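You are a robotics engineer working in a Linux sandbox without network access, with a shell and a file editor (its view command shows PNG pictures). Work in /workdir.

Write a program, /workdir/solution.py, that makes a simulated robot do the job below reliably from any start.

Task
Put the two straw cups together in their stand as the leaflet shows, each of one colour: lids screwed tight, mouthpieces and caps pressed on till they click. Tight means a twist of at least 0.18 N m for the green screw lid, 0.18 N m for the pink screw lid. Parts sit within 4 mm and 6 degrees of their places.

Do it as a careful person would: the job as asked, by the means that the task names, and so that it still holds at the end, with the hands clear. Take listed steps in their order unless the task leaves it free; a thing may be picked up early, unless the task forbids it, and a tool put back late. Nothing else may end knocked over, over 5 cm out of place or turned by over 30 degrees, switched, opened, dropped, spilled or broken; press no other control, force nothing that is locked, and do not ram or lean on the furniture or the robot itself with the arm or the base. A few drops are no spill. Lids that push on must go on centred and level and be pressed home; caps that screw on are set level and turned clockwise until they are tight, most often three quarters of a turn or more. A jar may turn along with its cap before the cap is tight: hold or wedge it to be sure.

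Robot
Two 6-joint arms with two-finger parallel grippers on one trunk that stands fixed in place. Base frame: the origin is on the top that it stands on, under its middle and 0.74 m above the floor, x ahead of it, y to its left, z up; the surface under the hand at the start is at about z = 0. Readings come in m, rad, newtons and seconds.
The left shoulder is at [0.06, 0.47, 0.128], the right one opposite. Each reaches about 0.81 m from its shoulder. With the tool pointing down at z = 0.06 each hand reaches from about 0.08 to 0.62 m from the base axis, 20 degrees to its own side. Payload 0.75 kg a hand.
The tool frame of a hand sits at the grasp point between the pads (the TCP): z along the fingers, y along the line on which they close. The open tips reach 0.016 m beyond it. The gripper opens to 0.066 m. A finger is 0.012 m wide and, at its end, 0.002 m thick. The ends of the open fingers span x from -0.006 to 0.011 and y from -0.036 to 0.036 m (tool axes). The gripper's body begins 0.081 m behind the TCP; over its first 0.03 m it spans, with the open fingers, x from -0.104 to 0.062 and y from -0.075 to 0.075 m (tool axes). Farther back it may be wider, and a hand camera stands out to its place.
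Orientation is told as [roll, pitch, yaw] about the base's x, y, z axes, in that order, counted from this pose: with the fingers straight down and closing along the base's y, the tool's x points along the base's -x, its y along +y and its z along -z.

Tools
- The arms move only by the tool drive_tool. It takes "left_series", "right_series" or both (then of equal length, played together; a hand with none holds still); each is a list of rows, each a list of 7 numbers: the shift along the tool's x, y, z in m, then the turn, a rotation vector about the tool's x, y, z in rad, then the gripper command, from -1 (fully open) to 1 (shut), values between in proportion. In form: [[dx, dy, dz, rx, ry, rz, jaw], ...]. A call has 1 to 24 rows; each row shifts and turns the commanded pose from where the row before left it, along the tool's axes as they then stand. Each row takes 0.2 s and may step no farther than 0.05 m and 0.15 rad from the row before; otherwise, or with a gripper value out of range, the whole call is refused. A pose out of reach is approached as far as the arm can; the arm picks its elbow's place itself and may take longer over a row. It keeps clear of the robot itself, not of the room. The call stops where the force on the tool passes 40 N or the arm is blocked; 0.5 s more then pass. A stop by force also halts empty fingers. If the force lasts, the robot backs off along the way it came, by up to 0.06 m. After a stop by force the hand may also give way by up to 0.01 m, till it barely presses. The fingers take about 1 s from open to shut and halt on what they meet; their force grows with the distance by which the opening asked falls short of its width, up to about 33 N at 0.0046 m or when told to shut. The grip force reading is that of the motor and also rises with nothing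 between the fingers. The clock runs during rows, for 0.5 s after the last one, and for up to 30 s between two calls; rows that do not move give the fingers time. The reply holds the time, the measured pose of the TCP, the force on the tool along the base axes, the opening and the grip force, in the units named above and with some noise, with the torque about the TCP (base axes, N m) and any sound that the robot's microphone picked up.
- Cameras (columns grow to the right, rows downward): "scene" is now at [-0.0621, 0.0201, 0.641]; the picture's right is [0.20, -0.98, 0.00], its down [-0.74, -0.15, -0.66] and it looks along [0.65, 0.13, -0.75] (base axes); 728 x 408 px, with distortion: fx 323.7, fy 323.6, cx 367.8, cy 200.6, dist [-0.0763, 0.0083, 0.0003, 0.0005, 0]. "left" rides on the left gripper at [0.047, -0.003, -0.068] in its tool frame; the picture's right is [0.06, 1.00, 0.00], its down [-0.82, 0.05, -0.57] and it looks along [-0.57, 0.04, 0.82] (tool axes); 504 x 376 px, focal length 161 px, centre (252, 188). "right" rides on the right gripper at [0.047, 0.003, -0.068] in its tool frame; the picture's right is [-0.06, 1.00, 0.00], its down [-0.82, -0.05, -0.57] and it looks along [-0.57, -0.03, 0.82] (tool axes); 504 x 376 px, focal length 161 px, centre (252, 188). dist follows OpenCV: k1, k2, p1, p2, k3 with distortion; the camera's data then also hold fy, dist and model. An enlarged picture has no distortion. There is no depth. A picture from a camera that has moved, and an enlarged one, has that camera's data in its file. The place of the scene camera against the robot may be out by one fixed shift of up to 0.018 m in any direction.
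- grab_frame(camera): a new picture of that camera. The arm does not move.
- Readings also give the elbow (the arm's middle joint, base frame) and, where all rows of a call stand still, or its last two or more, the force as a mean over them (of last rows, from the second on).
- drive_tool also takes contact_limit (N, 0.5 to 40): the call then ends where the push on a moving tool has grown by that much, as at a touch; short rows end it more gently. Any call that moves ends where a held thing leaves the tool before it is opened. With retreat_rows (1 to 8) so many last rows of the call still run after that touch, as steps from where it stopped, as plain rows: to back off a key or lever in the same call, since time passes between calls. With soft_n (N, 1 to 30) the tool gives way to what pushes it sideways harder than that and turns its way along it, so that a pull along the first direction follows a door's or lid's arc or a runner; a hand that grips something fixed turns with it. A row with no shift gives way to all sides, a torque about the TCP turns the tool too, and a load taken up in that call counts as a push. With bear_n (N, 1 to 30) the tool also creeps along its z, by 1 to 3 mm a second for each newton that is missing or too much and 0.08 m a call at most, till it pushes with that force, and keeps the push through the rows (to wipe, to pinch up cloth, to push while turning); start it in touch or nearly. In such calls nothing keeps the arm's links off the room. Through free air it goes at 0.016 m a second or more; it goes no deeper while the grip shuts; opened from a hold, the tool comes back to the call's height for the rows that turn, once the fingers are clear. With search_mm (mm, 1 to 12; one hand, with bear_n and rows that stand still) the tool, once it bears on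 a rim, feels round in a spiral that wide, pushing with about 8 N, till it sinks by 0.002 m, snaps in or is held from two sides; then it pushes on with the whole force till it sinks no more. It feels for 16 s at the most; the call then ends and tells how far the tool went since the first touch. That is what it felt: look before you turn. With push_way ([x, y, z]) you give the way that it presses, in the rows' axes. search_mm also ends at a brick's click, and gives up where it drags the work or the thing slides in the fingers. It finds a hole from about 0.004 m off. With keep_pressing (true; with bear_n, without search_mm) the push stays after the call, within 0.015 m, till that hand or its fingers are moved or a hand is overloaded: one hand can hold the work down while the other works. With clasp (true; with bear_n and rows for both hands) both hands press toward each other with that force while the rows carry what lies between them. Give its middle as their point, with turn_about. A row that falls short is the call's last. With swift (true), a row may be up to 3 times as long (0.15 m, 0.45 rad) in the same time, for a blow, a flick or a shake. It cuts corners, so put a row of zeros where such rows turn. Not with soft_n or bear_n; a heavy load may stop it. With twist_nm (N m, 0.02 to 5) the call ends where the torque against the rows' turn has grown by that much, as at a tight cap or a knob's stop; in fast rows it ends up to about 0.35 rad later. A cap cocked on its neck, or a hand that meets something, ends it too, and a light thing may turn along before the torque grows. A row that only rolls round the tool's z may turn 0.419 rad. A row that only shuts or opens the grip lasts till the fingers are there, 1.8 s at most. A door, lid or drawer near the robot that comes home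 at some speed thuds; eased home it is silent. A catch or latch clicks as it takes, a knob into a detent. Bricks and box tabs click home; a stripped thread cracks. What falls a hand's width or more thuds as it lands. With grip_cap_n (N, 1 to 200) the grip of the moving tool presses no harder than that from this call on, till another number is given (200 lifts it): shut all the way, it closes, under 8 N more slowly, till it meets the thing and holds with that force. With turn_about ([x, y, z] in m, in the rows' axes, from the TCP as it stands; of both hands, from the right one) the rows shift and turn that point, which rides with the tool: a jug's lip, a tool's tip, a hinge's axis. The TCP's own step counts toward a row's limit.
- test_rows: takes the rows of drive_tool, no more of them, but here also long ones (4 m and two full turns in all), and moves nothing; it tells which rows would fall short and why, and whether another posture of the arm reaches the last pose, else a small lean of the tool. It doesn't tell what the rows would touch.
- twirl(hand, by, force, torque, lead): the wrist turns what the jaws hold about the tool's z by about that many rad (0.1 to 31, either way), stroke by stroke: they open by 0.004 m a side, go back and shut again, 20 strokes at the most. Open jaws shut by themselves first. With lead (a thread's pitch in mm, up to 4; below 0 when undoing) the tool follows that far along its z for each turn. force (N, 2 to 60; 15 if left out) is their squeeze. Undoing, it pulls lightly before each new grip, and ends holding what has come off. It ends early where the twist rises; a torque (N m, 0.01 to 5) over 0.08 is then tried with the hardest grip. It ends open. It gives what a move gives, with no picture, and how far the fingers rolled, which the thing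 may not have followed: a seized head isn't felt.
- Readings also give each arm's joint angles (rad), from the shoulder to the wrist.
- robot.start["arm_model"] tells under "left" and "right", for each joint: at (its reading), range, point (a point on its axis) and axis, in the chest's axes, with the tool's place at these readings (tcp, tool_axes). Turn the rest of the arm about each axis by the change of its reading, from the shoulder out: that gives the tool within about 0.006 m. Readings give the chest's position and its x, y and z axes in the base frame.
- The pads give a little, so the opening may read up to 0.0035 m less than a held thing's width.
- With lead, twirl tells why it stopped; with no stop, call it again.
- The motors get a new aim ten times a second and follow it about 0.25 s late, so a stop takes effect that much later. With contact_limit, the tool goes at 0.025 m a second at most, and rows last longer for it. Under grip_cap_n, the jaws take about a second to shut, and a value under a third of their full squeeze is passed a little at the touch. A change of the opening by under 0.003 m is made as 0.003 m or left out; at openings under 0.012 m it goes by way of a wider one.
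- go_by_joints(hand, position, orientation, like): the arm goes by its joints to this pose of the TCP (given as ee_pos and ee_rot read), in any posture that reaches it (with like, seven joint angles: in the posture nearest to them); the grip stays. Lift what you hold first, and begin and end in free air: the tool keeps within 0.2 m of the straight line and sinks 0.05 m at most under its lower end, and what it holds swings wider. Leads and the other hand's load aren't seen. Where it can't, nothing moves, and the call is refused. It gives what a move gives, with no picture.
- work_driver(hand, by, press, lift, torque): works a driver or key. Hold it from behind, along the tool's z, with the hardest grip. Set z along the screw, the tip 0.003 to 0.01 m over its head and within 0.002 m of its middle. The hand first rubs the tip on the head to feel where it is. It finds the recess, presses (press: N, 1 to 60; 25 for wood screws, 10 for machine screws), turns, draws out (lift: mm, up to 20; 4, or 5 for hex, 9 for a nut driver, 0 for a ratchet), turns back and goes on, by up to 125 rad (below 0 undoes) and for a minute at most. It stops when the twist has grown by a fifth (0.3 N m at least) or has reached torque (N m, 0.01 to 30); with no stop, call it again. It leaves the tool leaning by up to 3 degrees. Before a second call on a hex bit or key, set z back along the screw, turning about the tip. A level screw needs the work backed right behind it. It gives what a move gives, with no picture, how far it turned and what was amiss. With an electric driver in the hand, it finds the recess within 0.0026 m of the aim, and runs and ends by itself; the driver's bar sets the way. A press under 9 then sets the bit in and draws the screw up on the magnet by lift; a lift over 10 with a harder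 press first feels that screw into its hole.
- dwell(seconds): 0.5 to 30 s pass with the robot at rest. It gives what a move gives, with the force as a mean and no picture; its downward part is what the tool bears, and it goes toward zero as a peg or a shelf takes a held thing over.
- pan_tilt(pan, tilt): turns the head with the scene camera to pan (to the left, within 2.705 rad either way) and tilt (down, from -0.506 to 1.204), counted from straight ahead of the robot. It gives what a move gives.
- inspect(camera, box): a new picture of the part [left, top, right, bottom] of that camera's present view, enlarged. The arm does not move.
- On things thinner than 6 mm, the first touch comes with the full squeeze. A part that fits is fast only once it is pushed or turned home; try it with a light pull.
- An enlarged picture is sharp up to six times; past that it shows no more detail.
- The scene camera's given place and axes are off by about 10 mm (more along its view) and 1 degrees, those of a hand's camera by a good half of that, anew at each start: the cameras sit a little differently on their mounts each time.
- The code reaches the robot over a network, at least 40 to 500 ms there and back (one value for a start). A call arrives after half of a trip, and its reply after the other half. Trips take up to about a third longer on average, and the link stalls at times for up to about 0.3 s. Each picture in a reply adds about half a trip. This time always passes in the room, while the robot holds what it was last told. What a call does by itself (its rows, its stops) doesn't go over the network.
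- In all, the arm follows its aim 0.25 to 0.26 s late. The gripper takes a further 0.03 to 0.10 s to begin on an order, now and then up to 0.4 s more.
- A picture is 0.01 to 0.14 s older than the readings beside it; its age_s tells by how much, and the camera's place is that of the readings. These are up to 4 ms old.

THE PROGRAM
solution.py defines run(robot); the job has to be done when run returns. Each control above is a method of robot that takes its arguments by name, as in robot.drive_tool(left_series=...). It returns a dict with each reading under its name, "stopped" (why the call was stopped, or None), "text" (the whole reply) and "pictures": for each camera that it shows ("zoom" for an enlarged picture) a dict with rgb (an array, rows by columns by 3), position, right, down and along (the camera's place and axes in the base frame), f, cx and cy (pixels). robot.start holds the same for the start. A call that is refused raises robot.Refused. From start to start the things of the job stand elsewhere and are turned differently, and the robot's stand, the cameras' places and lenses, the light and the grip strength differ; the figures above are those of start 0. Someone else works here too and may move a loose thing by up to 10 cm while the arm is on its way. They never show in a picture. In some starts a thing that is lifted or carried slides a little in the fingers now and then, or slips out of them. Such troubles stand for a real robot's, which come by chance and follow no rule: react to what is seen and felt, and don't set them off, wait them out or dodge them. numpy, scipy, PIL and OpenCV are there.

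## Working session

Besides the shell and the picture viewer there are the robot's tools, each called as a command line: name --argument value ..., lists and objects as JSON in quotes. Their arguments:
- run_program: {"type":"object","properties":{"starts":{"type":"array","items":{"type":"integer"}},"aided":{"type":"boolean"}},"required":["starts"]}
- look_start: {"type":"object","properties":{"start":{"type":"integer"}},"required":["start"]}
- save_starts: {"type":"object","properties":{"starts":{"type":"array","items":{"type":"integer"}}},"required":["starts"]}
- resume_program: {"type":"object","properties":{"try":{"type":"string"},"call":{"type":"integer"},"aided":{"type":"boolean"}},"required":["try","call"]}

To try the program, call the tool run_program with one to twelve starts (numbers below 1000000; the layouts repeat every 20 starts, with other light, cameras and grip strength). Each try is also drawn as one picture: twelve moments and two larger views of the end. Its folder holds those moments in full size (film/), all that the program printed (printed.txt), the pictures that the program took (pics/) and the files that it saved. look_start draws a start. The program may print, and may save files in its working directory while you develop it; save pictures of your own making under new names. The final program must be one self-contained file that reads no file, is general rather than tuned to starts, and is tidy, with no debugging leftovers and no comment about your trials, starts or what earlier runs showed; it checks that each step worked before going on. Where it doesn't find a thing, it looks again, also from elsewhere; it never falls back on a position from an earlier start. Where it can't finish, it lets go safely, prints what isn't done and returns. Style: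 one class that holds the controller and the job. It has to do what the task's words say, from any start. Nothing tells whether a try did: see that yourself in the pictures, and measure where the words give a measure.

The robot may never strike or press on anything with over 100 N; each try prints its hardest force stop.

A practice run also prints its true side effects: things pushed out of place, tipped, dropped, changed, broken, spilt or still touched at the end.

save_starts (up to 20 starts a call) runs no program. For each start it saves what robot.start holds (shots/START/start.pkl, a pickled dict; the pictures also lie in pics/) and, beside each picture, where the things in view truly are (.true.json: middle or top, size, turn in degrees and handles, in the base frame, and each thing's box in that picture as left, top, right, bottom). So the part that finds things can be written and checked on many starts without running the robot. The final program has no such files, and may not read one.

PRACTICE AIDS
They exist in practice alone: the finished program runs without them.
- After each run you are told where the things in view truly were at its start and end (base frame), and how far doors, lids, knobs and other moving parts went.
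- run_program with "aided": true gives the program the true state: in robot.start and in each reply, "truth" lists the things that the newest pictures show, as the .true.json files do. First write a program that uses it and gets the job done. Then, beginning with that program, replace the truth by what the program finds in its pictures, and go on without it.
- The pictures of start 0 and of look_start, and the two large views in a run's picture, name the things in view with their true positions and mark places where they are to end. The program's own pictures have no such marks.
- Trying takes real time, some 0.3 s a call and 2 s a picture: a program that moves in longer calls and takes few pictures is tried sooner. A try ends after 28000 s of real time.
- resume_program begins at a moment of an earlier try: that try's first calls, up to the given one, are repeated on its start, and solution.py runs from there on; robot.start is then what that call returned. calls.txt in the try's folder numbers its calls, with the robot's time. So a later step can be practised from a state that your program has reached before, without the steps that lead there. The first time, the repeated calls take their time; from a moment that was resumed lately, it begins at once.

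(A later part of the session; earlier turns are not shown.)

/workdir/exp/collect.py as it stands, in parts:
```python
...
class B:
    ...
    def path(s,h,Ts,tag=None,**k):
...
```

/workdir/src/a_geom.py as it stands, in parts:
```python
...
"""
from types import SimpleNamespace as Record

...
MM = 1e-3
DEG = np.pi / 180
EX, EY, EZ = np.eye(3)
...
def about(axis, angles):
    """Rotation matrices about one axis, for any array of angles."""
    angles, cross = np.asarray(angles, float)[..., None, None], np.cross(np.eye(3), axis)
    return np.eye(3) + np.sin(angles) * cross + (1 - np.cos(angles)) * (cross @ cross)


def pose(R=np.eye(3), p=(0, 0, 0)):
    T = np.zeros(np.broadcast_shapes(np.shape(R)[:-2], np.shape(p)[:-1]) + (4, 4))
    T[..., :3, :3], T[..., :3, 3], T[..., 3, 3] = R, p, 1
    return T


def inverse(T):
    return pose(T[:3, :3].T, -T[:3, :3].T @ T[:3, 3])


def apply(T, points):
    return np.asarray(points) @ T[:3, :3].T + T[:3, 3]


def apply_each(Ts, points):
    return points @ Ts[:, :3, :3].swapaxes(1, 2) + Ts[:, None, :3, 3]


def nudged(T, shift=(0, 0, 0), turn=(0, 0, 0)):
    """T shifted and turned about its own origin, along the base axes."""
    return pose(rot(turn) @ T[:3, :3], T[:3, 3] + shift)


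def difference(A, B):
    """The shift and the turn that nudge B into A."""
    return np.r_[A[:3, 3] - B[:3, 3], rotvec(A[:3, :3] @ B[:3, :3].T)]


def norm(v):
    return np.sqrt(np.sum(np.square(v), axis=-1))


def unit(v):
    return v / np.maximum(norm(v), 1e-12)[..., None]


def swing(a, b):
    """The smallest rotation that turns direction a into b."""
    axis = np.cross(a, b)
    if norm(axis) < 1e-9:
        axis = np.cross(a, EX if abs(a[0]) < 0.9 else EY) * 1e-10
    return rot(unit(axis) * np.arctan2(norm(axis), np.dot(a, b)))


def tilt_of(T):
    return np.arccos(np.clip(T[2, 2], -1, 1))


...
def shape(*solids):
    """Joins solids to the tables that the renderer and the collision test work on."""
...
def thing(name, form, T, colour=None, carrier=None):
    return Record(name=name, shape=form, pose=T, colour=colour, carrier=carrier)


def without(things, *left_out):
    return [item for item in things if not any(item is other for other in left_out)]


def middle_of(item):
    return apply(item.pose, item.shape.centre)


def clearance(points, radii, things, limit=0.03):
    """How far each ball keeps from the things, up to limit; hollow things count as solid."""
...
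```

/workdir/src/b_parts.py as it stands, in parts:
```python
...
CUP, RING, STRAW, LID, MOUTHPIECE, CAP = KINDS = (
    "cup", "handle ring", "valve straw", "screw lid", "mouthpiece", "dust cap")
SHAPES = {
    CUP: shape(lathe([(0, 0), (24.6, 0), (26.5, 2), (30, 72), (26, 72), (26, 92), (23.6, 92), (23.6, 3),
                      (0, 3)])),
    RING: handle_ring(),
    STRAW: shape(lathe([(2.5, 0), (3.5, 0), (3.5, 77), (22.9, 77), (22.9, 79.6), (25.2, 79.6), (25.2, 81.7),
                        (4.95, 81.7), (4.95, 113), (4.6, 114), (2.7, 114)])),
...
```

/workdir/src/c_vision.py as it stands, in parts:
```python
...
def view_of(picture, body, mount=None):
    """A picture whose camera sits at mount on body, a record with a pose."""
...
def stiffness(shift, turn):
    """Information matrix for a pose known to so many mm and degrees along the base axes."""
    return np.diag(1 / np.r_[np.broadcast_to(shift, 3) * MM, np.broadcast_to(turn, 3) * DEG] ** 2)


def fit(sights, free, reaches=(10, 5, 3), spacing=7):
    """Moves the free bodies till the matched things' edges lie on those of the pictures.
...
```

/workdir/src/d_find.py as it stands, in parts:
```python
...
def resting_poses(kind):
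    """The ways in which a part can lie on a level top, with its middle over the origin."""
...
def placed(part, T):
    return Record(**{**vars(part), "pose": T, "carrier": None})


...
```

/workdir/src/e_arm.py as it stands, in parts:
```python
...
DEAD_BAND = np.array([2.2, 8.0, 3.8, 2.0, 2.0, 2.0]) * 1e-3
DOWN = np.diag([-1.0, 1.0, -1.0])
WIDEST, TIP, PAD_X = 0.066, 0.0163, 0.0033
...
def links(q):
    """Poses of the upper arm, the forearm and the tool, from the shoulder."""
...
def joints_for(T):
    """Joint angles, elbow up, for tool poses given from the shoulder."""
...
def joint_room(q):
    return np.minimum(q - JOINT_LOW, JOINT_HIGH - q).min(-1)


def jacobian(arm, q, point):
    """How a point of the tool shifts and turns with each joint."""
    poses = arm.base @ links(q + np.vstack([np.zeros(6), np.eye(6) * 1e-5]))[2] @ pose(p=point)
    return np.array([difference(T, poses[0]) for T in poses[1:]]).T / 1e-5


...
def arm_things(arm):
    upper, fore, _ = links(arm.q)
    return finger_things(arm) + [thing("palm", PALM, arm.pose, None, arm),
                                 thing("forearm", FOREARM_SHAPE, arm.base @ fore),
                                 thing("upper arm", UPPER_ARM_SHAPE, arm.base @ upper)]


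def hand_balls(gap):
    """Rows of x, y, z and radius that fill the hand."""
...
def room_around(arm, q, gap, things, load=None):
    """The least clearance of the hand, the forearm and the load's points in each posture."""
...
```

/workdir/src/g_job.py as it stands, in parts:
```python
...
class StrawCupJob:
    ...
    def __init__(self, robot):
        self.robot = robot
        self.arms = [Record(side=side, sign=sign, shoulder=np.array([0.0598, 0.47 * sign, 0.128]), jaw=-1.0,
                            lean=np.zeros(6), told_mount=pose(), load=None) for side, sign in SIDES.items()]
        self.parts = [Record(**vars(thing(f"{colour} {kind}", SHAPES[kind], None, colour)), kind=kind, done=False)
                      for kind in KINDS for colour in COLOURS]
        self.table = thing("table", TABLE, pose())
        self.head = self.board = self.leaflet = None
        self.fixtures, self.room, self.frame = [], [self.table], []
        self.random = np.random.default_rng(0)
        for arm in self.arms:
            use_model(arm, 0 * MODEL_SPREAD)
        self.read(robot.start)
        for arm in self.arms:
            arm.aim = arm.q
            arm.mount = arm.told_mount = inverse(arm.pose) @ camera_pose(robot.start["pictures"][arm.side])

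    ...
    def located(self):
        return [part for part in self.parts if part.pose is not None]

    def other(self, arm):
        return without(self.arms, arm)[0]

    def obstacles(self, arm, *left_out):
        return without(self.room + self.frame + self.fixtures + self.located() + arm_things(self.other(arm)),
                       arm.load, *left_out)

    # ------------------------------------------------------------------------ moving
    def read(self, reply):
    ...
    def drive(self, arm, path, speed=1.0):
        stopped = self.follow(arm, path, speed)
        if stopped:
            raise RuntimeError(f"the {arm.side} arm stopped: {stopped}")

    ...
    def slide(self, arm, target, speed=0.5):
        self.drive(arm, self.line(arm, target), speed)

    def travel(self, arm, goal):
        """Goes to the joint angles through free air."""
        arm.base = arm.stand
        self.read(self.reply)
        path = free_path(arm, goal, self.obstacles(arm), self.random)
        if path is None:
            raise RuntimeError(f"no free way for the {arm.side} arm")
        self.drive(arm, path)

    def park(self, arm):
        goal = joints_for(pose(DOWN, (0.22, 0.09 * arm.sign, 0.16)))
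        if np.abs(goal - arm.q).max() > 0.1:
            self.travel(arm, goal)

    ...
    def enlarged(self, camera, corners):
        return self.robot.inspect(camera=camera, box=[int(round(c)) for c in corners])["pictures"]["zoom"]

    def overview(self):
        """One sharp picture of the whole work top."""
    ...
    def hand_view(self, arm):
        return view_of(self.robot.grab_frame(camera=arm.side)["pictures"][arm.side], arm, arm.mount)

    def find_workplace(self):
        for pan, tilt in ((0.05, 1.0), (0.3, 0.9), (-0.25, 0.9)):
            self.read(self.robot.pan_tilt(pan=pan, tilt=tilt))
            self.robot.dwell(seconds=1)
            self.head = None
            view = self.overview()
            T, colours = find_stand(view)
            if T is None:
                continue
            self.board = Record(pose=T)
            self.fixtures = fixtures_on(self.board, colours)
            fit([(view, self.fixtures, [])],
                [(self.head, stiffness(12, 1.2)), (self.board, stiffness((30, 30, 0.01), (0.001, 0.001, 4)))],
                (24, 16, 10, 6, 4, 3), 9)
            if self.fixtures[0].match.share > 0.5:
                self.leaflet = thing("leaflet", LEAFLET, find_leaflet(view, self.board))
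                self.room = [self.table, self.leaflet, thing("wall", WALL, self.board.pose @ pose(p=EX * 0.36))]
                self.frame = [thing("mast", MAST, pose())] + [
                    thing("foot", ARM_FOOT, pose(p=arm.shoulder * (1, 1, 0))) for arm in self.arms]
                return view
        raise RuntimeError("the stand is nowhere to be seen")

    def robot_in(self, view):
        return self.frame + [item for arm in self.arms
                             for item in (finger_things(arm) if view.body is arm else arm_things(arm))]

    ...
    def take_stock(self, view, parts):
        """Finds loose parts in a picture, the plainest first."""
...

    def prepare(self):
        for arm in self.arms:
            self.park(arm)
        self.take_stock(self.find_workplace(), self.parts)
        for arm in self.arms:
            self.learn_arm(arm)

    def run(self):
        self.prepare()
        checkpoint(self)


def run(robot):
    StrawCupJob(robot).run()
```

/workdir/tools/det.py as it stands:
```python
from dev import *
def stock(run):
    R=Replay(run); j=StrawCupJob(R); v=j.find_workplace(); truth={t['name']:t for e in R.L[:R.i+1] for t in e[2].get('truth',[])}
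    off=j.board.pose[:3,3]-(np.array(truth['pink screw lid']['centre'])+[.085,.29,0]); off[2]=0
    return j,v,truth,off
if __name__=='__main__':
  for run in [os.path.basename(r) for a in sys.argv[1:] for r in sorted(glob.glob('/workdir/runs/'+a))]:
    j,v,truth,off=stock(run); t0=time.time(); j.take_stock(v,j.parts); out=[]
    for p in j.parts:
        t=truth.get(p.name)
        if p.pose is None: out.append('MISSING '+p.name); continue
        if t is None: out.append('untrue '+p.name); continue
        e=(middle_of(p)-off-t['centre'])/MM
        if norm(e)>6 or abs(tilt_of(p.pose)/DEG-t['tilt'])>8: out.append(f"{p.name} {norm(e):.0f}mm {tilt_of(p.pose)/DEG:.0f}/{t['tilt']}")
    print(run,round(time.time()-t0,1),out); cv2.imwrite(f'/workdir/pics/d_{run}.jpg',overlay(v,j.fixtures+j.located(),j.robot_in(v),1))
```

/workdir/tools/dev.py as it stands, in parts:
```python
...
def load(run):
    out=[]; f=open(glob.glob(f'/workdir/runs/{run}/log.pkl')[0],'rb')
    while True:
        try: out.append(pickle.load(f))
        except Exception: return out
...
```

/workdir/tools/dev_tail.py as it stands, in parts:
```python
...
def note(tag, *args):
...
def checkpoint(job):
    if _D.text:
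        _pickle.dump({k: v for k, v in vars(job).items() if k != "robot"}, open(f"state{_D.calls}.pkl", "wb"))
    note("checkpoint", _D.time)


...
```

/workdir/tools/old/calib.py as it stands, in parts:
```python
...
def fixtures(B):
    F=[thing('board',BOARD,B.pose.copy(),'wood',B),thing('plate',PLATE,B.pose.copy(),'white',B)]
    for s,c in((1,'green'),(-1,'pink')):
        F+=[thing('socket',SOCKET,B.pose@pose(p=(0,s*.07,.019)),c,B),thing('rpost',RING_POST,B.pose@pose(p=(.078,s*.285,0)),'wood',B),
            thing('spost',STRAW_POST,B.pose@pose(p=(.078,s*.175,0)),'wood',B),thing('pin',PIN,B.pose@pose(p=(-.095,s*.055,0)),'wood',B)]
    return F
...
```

```bash
cd /workdir; cat >> src/f_plan.py <<'E'
def fine_step(arm, point, error, slack):
    """The joint step that best removes a small error, sparing joints that move unreliably."""
    rates = jacobian(arm, arm.q, point) / slack[:, None]
    used = (np.arange(64)[:, None] >> np.arange(6)) & 1
    steps = np.linalg.pinv(rates * used[:, None], 1e-4) @ (error / slack) * used
    doubt = used * (5e-4 + 0.5 * DEAD_BAND * (steps * arm.lean <= 0)) + 0.05 * np.abs(steps)
    return steps[np.argmin(norm(steps @ rates.T - error / slack) ** 2 + norm(doubt * norm(rates.T)) ** 2)]


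# Where a part may be held, in mm: x, z, width, depth of the tips beyond that point; and a cost.
GRIP_SITES = {
    CUP: [(0, 84, 52, 8, 0), (0, 84, 52, 5, 0.3), (0, 58, 58.6, 10, 1.5)],
    RING: [(50, 1, 7, 10, 0), (41.5, 3, 7, 7, 0.4), (41.5, 3, 7, 4.5, 0.8), (56.3, -17, 7, 7, 1)],
    STRAW: [(0, 103, 10, 11, 0), (0, 104, 10, 6, 0.4)],
    LID: [(0, 23, 37.8, 3, 0), (0, 24.5, 37.8, 3, 0.6), (0, 12, 59.6, 6, 0.8)],
    MOUTHPIECE: [(0, 11, 17, 7, 0), (0, 11, 17, 5, 0.2), (0, 11, 17, 3.5, 0.7)],
    CAP: [(0, 30, 44.4, 11, 0), (0, 34, 44.4, 6, 0.4)],
}
BACK_OFF = 0.05


@cache
def grips_for(kind):
    """Poses of the tool on a part at which only the pads touch it."""
    grips, part = [], [thing(kind, SHAPES[kind], pose())]
    for x, z, width, bite, cost in GRIP_SITES[kind]:
        rolls = np.arange(-75, 76, 15) if x == 41.5 else [0]
        roll, pitch, flip = np.reshape(np.meshgrid(rolls, np.arange(-170, 181, 10), [0, 180] if x else [0]), (3, -1))
        tools = (pose(about(EX, roll * DEG) @ about(EY, pitch * DEG) @ DOWN @ about(EZ, flip * DEG), (x * MM, 0, z * MM))
                 @ pose(p=(-PAD_X, 0, bite * MM - TIP)))
        gap = min((width + 13) * MM, WIDEST)
        balls = np.vstack([hand_balls((width + 2.5) * MM), hand_balls(gap)])
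        free = clearance(apply_each(tools, balls[:, :3]), balls[:, 3], part).min(1) > 0.3 * MM
        grips += [Record(tool=T, width=width * MM, gap=gap, cost=cost) for T in tools[free]]
    return grips


def approaches(arm, kind, T, grips, things, rise, eye=None):
    """For each grip, the cost and the best tool pose for taking a part from pose T or leaving it there.

    The part is also raised by rise, and the hand keeps out of the sight of eye if it can.
    """
    count = 2 if kind == RING else 36 if len(grips) == 1 else 24
    level = swing(EZ, T[:3, 2]) @ about(EZ, np.arctan2(T[1, 2], T[0, 2]))
    spun = pose((T[:3, :3] if kind == RING else level) @ about(EZ, np.arange(count) * 2 * np.pi / count), T[:3, 3])
    tools = spun @ np.array([grip.tool for grip in grips])[:, None]
    q = joints_for(inverse(arm.stand) @ np.stack([tools, tools @ pose(p=-EZ * BACK_OFF), pose(p=EZ * rise) @ tools]))
    room, gaps = joint_room(q).min(0), np.array([grip.gap for grip in grips])
    possible = (room > 0) & (np.abs(q - q[0]).max((0, -1)) < 0.8) & (tools[..., 2, 2] < 0.2)
    space = np.zeros(room.shape)
    for gap in np.unique(gaps):
        chosen = possible & (gaps == gap)[:, None]
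        space[chosen] = 1
        for stage in q:
            space[chosen] = np.minimum(space[chosen], room_around(arm, stage[chosen], gap, things))
            chosen &= space > 2.5 * MM
    cost = (0.4 * np.arccos(np.clip(-tools[..., 2, 2], -1, 1)) ** 2 + 1.5 * np.clip(1 - room / 0.3, 0, 1) ** 2
            + 2 * np.clip(1 - space / 0.008, 0, 1) ** 2 + 0.02 * norm(q[0, ..., 3::2]) ** 2)
    if eye is not None:
        palm = (tools @ (-0.02, 0, -0.11, 1))[..., :3] - T[:3, 3]
        cost += np.clip(1.2 - norm(np.cross(palm, unit(eye - T[:3, 3]))) / 0.08, 0, 0.7)
    cost[space <= 2.5 * MM] = np.inf
    return cost.min(1), tools[np.arange(len(grips)), cost.argmin(1)]


E
python3 - <<'E'
s=open('/workdir/src/a_geom.py').read()
s=s.replace("from types import","from functools import cache\nfrom types import")
open('/workdir/src/a_geom.py','w').write(s)
s=open('/workdir/src/b_parts.py').read()
s=s.replace('''
BOARD = ''','''

def joint(mate, mouth, height, entry, rise, play, squeeze):
    """How a part goes on its mate, in mm.

    mouth is the height on the mate at which they meet and height that of the seated part. entry and
    rise tell how far above its seat the part begins to fit closely and is wholly clear. play is the
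    error that the fit forgives, squeeze the grip's force in newtons.
    """
    return Record(mate=mate, mouth=mouth * MM, height=height * MM, entry=entry * MM, rise=rise * MM,
                  play=play * MM, squeeze=squeeze)


JOINTS = {
    CUP: joint("socket", 20, 0, 20, 45, 0.8, 14),
    RING: joint(CUP, 92, 72, 20, 75, 0.35, 22),
    STRAW: joint(CUP, 92, 12.4, 3, 98, 0.5, 16),
    LID: joint(CUP, 92, 81, 30, 52, 0.45, 20),
    MOUTHPIECE: joint(STRAW, 114, 98, 16, 36, 0.5, 18),
    CAP: joint(LID, 26.8, 18.8, 8, 75, 0.5, 14),
}

BOARD = ''')
open('/workdir/src/b_parts.py','w').write(s)
s=open('/workdir/src/g_job.py').read()
s=s.replace('''        return without(self.room + self.frame + self.fixtures + self.located() + arm_things(self.other(arm)),
                       arm.load, *left_out)
''','''        """What the arm keeps clear of; the fingertips may come closer to the table and the board."""
        floors = [placed(item, nudged(item.pose, -2 * MM * EZ)) for item in [self.table] + self.fixtures[:1]]
        return without(floors + self.room + self.frame + self.fixtures[1:] + self.located()
                       + arm_things(self.other(arm)), arm.load, *left_out)

    def mate_of(self, part):
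        return next(item for item in self.fixtures + self.parts
                    if item.colour == part.colour and item.name.endswith(JOINTS[part.kind].mate))

    def seat_of(self, part):
        """The part's pose when assembled, turned as little as possible from its present one."""
        fitting, T = JOINTS[part.kind], part.pose
        R = swing(T[:3, 2], EZ) @ T[:3, :3]
        if part.kind == RING:
            R = self.board.pose[:3, :3] @ about(EZ, np.copysign(np.pi / 2, T[:3, 0] @ self.board.pose[:3, 1]))
        return pose(R, apply(self.mate_of(part).pose, EZ * fitting.mouth) + EZ * (fitting.height - fitting.mouth))

    def off_seat(self, part):
        """How far the part is beside and above its seat, and by what angle it is turned from it."""
        fitting = JOINTS[part.kind]
        meeting = pose(p=EZ * max(fitting.mouth - fitting.height - fitting.entry, 0))
        error = difference(part.pose @ meeting, self.seat_of(part) @ meeting)
        return Record(beside=norm(error[:2]), above=error[2], angle=norm(error[3:]), meeting=meeting[:3, 3])

    def is_on_seat(self, part):
        off = self.off_seat(part)
        return off.beside < 3 * MM and off.angle < 5 * DEG and abs(off.above) < (3 if part.kind in KINDS[:3] else 12) * MM
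''')
s=s.replace("= [], [self.table], []","= [], [], []").replace("self.room = [self.table, self.leaflet,","self.room = [self.leaflet,")
s=s.replace('''    def travel(self, arm, goal):''','''    def settle(self, arm, target, point=(0, 0, 0.01), slack=(0.5, 0.5, 0.6)):
        """Creeps till the readings put a point of the tool within slack (mm) of its target."""
        slack = np.r_[np.array(slack) * MM, [1.0 * DEG] * 3]
        for _ in range(4):
            error = difference(target @ pose(p=point), arm.pose @ pose(p=point))
            step = fine_step(arm, point, error, slack)
            note("  settle", error / np.repeat([MM, DEG], 3), step * 1e3)
            if norm(error / slack) < 1.3 or not step.any():
                break
            self.drive(arm, arm.q + step, 0.3)

    def set_gap(self, arm, gap, **options):
        arm.jaw = float(1 - 2 * gap / WIDEST)
        self.play(arm, np.zeros((2, 6)), **options)

    def let_go(self, arm, gap):
        if arm.load:
            arm.load.carrier = arm.load = None
        self.set_gap(arm, gap)

    def back_off(self, arm):
        self.slide(arm, arm.pose @ pose(p=-EZ * BACK_OFF), 0.4)

    def go_to(self, arm, target):
        self.travel(arm, joints_for(inverse(arm.stand) @ target))

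    def travel(self, arm, goal):''')
s=s.replace('''    def find_workplace(self):''','''    def close_view(self, arm, point, radius):
        """An enlarged picture round a point, by the arm's camera or, without an arm, the head's."""
        name, body, mount = (arm.side, arm, arm.mount) if arm else ("scene", self.head, pose())
        told, local = self.robot.start["pictures"][name], apply(inverse(body.pose @ mount), point)
        depth, size = max(local[2], 0.03), np.array(told["rgb"].shape[1::-1])
        flat = local[:2] / depth
        flat *= np.polyval([*told.get("dist", (0, 0))[1::-1], 1], flat @ flat)
        half = np.clip(told["f"] * radius * norm(local) / depth ** 2, 34, size / 2)
        centre = np.clip((told["cx"], told["cy"]) + told["f"] * flat, half, size - half)
        return view_of(self.enlarged(name, np.r_[centre - half, centre + half]), body, mount)

    def measure(self, arm, views, free, reaches):
        """Fits the hand and the free things to the pictures and keeps what that tells of the hand."""
        marks = self.fixtures + self.located()
        fit([(view, marks, self.robot_in(view)) for view in views], [(arm, stiffness(1.2, 0.2))] + free, reaches)
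        arm.base = arm.pose @ inverse(links(arm.q)[2])
        if arm.load:
            arm.hold = inverse(arm.pose) @ arm.load.pose
        note("  measure", difference(arm.pose, arm.stand @ links(arm.q)[2]) / np.repeat([MM, DEG], 3), [(b.name, b.match.outline, b.match.outer, b.match.detail, b.match.inner) for b, _ in free], *[note("m", v, marks, self.robot_in(v)) or "" for v in views])

    def look_at_seat(self, arm, part, doubt):
        """Measures a part at its seat, and its mate, from the head and the hand; doubt is in mm."""
        mate, fitting = self.mate_of(part), JOINTS[part.kind]
        point = (apply(mate.pose, EZ * fitting.mouth) + middle_of(part)) / 2
        free = [(part, stiffness(doubt, 1.5 * doubt))] + [(mate, stiffness((0.4, 0.4, 0.1), 0.15))] * (part.kind != CUP)
        self.measure(arm, [self.close_view(None, point, 0.075), self.close_view(arm, point, 0.07)], free,
                     (22, 14, 8, 5, 4) if doubt > 1.5 else (9, 5, 4))
        if part.match.share < 0.45 or part.match.count < 15:
            raise RuntimeError(f"the {part.name} isn't where it should be")
        note("  off", part.name, (apply(part.pose, self.off_seat(part).meeting) - apply(self.seat_of(part), self.off_seat(part).meeting)) / MM, self.off_seat(part).angle / DEG, "mate", (mate.pose[:3, 3] - self.board.pose[:3, 3]) / MM, tilt_of(mate.pose) / DEG)
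        return self.off_seat(part)

    def find_workplace(self):''')
i=s.index('    def prepare(')
s=s[:i]+'''    def survey(self):
        for arm in self.arms:
            self.park(arm)
        self.take_stock(self.overview(), [part for part in self.parts if not part.done and not part.carrier])

    # ------------------------------------------------------------------------ fetching a part

    def ways(self, part, T, rise, arms=None, grips=None, eye=None):
        """Costs and tool poses, by arm and grip, for handling the part at pose T."""
        costs, tools = zip(*(approaches(arm, part.kind, T, grips or grips_for(part.kind),
                                        self.obstacles(arm, part), rise, eye) for arm in arms or self.arms))
        return np.array(costs), np.array(tools)

    def ways_to_seat(self, part, arms=None, grips=None):
        return self.ways(part, self.seat_of(part), JOINTS[part.kind].rise, arms, grips, self.head.pose[:3, 3])

    def stopovers(self, part):
        """Poses in which the part can be left on a free spot, to be taken anew."""
        x, y = np.mgrid[0.1:0.33:0.015, -0.3:0.31:0.02].reshape(2, -1)
        inside = np.min((0.135, 0.36) - np.abs(apply(inverse(self.board.pose), np.c_[x, y, 0 * x])[:, :2]), 1)
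        spots, radius = np.c_[x, y, 9 * MM * (inside > 0)], part.shape.radius
        space = clearance(spots + EZ * 0.01, 0, without(self.frame + self.fixtures[1:] + self.located(), part), 0.1)
        worth = np.where((np.abs(inside) > 0.7 * radius) & (space > radius), space - 0.1 * np.abs(y), -np.inf)
        upright = [T for T in resting_poses(part.kind) if part.kind not in (RING, STRAW) and tilt_of(T) < 0.1]
        lying = [T for T in resting_poses(part.kind) if 0.1 < tilt_of(T) < 1.6]
        for _ in range(3):
            if np.isfinite(worth.max()):
                spot = spots[worth.argmax()]
                worth[norm(spots - spot) < 0.12] = -np.inf
                yield from (nudged(T, spot) for T in upright + lying[::len(lying) // 6])

    def plan(self, part):
        """The arm, the grip and the tool pose for taking the part, and a stopover if it needs one."""
        grips = grips_for(part.kind)
        own = np.array([grip.cost for grip in grips])
        (taking, tools), (seating, _) = self.ways(part, part.pose, 0.06), self.ways_to_seat(part)
        best, stopover = own + taking + seating, None
        for T in self.stopovers(part):
            if best.min() < 6 or stopover is not None and best.min() < 9:
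                break
            there, _ = self.ways(part, T, 0.06)
            total = own + taking + there + min((own + there + seating).min(), 30 + 10 * tilt_of(T)) + 4
            if total.min() < best.min():
                best, stopover = total, T
        if np.isinf(best.min()):
            raise RuntimeError(f"no hand can get at the {part.name}")
        a, g = np.unravel_index(best.argmin(), best.shape)
        note("plan", part.name, self.arms[a].side, best.min(), own[g], taking[a, g], seating[a, g], "tilt", 180 - tilt_of(tools[a, g]) / DEG, 180 - tilt_of(grips[g].tool) / DEG, "" if stopover is None else ("STOPOVER", stopover[:3, 3], tilt_of(stopover) / DEG))
        return self.arms[a], grips[g], tools[a, g], stopover

    def pick(self, part):
        arm, grip, tool, stopover = self.plan(part)
        hold = inverse(tool) @ part.pose
        arm.jaw = float(1 - 2 * grip.gap / WIDEST)
        self.go_to(arm, tool @ pose(p=-EZ * BACK_OFF))
        self.measure(arm, [self.hand_view(arm)], [(part, stiffness((3, 3, 1.5), (3, 3, 6)))], (12, 7, 4, 3))
        if part.match.outline < 0.6:
            raise RuntimeError(f"the {part.name} has moved")
        note("  pick moved", difference(part.pose @ inverse(hold), tool) / np.repeat([MM, DEG], 3))
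        tool = part.pose @ inverse(hold)
        self.slide(arm, tool @ pose(p=-EZ * 0.02))
        self.slide(arm, tool, 0.25)
        self.settle(arm, tool)
        self.set_gap(arm, 0, grip_cap_n=JOINTS[part.kind].squeeze)
        note("  gripped", arm.gap / MM, grip.width / MM, self.reply[f"{arm.side}_grasp_force"])
        if not -5 * MM < arm.gap - grip.width < 3 * MM:
            self.let_go(arm, grip.gap)
            raise RuntimeError(f"the fingers missed the {part.name}")
        arm.load, arm.hold, arm.grip, arm.stopover, part.carrier = part, hold, grip, stopover, arm
        self.slide(arm, nudged(arm.pose, EZ * 0.06), 0.4)
        self.look_at_load(arm)
        return arm

    def look_at_load(self, arm):
        part, before = arm.load, arm.hold
        view = self.close_view(arm, middle_of(part), part.shape.radius + 0.025)
        self.measure(arm, [view], [(part, stiffness(3, 5))], (20, 12, 7, 4, 3))
        note("  in hand", difference(arm.hold, before) / np.repeat([MM, DEG], 3))

    # ------------------------------------------------------------------------ putting it on

    def deliver(self, arm):
        """Takes the held part to its seat if this grip allows that, else to a stopover."""
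        part, grips = arm.load, [Record(tool=inverse(arm.hold), gap=arm.grip.gap)]
        cost, tools = self.ways_to_seat(part, [arm], grips)
        if np.isfinite(cost[0, 0]) and arm.stopover is None:
            self.go_to(arm, nudged(tools[0, 0], EZ * JOINTS[part.kind].rise))
            return self.insert(arm)
        for T in chain([] if arm.stopover is None else [arm.stopover], self.stopovers(part)):
            cost, tools = self.ways(part, T, 0.05, [arm], grips)
            if np.isfinite(cost[0, 0]):
                self.go_to(arm, nudged(tools[0, 0], EZ * 0.05))
                self.slide(arm, tools[0, 0], 0.3)
                self.settle(arm, tools[0, 0])
                self.let_go(arm, arm.grip.gap)
                return self.back_off(arm)
        raise RuntimeError(f"no place to put the {part.name}")

    def hold_above_seat(self, arm, height):
        return nudged(self.seat_of(arm.load), EZ * height) @ inverse(arm.hold)

    def insert(self, arm):
        """Centres the held part just above its mate, lowers it on and lets go."""
        part, fitting = arm.load, JOINTS[arm.load.kind]
        hover = fitting.entry + 2.5 * MM
        off = self.look_at_seat(arm, part, 3)
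        for _ in range(3):
            self.slide(arm, self.hold_above_seat(arm, max(off.above, hover + 8 * MM)), 0.3)
            self.slide(arm, self.hold_above_seat(arm, hover), 0.3)
            for _ in range(5):
                self.settle(arm, self.hold_above_seat(arm, hover), apply(arm.hold, off.meeting),
                            (0.5 * fitting.play / MM, 0.5 * fitting.play / MM, 1.5))
                off = self.look_at_seat(arm, part, 1)
                if off.beside < fitting.play and off.angle < 2 * DEG:
                    break
            inside = max(fitting.entry - 6 * MM, 0)
            self.slide(arm, nudged(arm.pose, EZ * (inside - off.above)), 0.1)
            off = self.look_at_seat(arm, part, 2)
            if off.above < inside + 2.5 * MM and off.angle < 4 * DEG:
                break
        else:
            raise RuntimeError(f"the {part.name} doesn't go on")
        self.slide(arm, self.hold_above_seat(arm, 0), 0.12)
        note("  down", self.reply[f"{arm.side}_contact_force"], self.look_at_seat(arm, part, 2).above / MM)
        self.let_go(arm, arm.grip.gap)
        self.back_off(arm)
        self.look_at_seat(arm, part, 2)

    # ------------------------------------------------------------------------ the steps

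'''+s[i:]
s=s.replace('''        self.prepare()
        checkpoint(self)
''','''        self.prepare()
        for part in self.parts[:7]:
            if not part.done:
                checkpoint(self)
                self.install(part)
        checkpoint(self)
''')
s=s.replace('''    def run(self):''','''    def install(self, part):
        for _ in range(2):
            self.survey()
            if not self.is_on_seat(part):
                self.deliver(self.pick(part))
            if self.is_on_seat(part):
                part.done = True
                return
        raise RuntimeError("failed")

    def run(self):''')
open('/workdir/src/g_job.py','w').write(s)
s=open('/workdir/src/a_geom.py').read()
s=s.replace("from types import","from itertools import chain\nfrom types import")
open('/workdir/src/a_geom.py','w').write(s)
E
cd tools; cat > plan.py <<'E'
from det import *
import dev
N=dev.note
for run in [os.path.basename(r) for a in sys.argv[1:] for r in sorted(glob.glob('/workdir/runs/'+a))]:
    dev.note=lambda *a:0
    j,v,truth,off=stock(run); j.take_stock(v,j.parts); out=[]; t=time.time()
    dev.note=lambda tag,*a: tag=='plan' and out.append(f'{a[1][0]}{a[2]:.1f}/{a[7]:.0f}/{a[8]:.0f}'+('S%.0f'%a[9][2] if a[9] else ''))
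    for p in j.parts:
        try: j.plan(p)
        except RuntimeError as e: out.append('NONE '+p.name)
        p.pose=j.seat_of(p); p.done=True
    print(run[-7:],*out,round(time.time()-t))
E
python3 plan.py '007*'
```

```text
_start0 l0.0/0/0 r0.0/10/10 l1.0/24/31 r0.2/20/20 l0.5/41/40 l2.4/46/70 l0.1/10/10 r0.0/1/0 NONE green mouthpiece r1.3/26/60 l0.7/37/60 l1.0/10/80 3
_start1 l0.0/0/0 l0.0/10/10 l0.1/10/10 r0.2/20/20 l0.4/44/30 r0.0/10/10 l0.0/0/0 r0.0/1/0 l1.6/14/70 r1.7/19/70 l0.7/28/60 r0.6/41/50 2
_start2 l0.6/41/50 r0.0/10/10 l1.0/25/31 r0.2/20/20 l0.6/18/60 r0.4/49/30 l0.0/0/0 r0.0/1/0 r2.8/2/90 l8.1/25/120S90 l0.6/41/50 r0.7/42/50 2
_start3 l0.0/0/0 l0.0/0/0 l1.1/24/31 r0.1/20/20 l0.5/41/40 l0.8/33/60 l0.0/0/0 r1.0/30/30 NONE green mouthpiece l1.6/33/60 l1.0/10/80 r0.6/43/50 3
_start4 l0.0/0/0 r0.1/20/20 l0.1/4/10 r0.1/10/10 l0.6/55/20 r0.0/10/10 l0.0/1/0 r0.0/1/0 r1.8/4/80 r1.6/17/70 l1.1/26/80 r0.9/25/70 2
_start5 l0.0/0/0 l0.2/30/30 l0.1/14/20 r0.1/20/20 l0.0/0/0 l0.1/20/20 l0.0/0/0 r0.8/20/20 l0.2/6/10 l1.5/14/70 l1.2/4/90 r0.6/48/40 2
_start6 l0.0/0/0 r0.1/20/20 l0.4/55/10 r0.1/10/10 l0.4/44/30 r1.3/30/80 l0.0/0/0 r0.8/20/20 l1.8/9/80 NONE pink mouthpiece l2.2/19/100 r0.7/40/50 3
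_start7 l0.1/21/20 r0.0/0/0 l0.1/20/20 r0.1/10/10 r0.0/10/10 r0.8/1/70 r0.7/20/20 r0.0/0/0 r2.0/14/80 NONE pink mouthpiece l0.6/29/60 r0.9/8/80 4
_start8 l0.0/0/0 r0.6/50/40 l0.1/10/10 r0.1/0/0 l0.5/43/40 r0.0/10/10 l0.0/0/0 r0.1/0/0 r2.3/1/80 r1.5/23/70 l0.6/39/50 r2.4/15/90 2
_start9 l0.0/0/0 r0.7/32/60 l0.6/58/20 r0.1/10/10 l1.2/44/70 r0.5/55/30 l0.0/0/0 r0.0/1/0 r1.4/18/70 NONE pink mouthpiece l1.4/23/80 r1.2/17/80 3
```

```bash
cd /workdir && wc -l src/*.py tools/*.py && cat build.py
```

```text
  196 src/a_geom.py
   78 src/b_parts.py
  300 src/c_vision.py
  218 src/d_find.py
  124 src/e_arm.py
  116 src/f_plan.py
  459 src/g_job.py
    8 tools/crop.py
   15 tools/det.py
   44 tools/dev.py
   78 tools/dev_tail.py
   12 tools/mont.py
   12 tools/plan.py
    6 tools/plot.py
   11 tools/t1.py
   11 tools/t2.py
   17 tools/t3.py
   41 tools/t4.py
   14 tools/t5.py
   27 tools/t6.py
 1787 total
#!/usr/bin/env python3
"""build.py [final] [resume=RUN:CALL] [exp=FILE]"""
import sys,glob,re
a=dict(x.split('=') if '=' in x else (x,1) for x in sys.argv[1:])
s=''.join(open(f).read() for f in sorted(glob.glob('/workdir/src/[a-z]_*.py')))
if 'final' in a:
    s=re.sub(r'(?m)^ *(note|checkpoint)\(.*\n','',s)
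else:
    r=a.get('resume'); p=r and '/workdir/runs/%s/state%s.pkl'%tuple(r.split(':'))
    s='import os\nos.environ["OPENBLAS_NUM_THREADS"]="1"\n'+s+open('/workdir/tools/dev_tail.py').read()+f'\n_RESUME={p!r}\n'+(open(a['exp']).read() if 'exp' in a else '')
compile(s,'solution.py','exec'); open(a.get('out','/workdir/solution.py'),'w').write(s); print(s.count('\n'),'lines')
```

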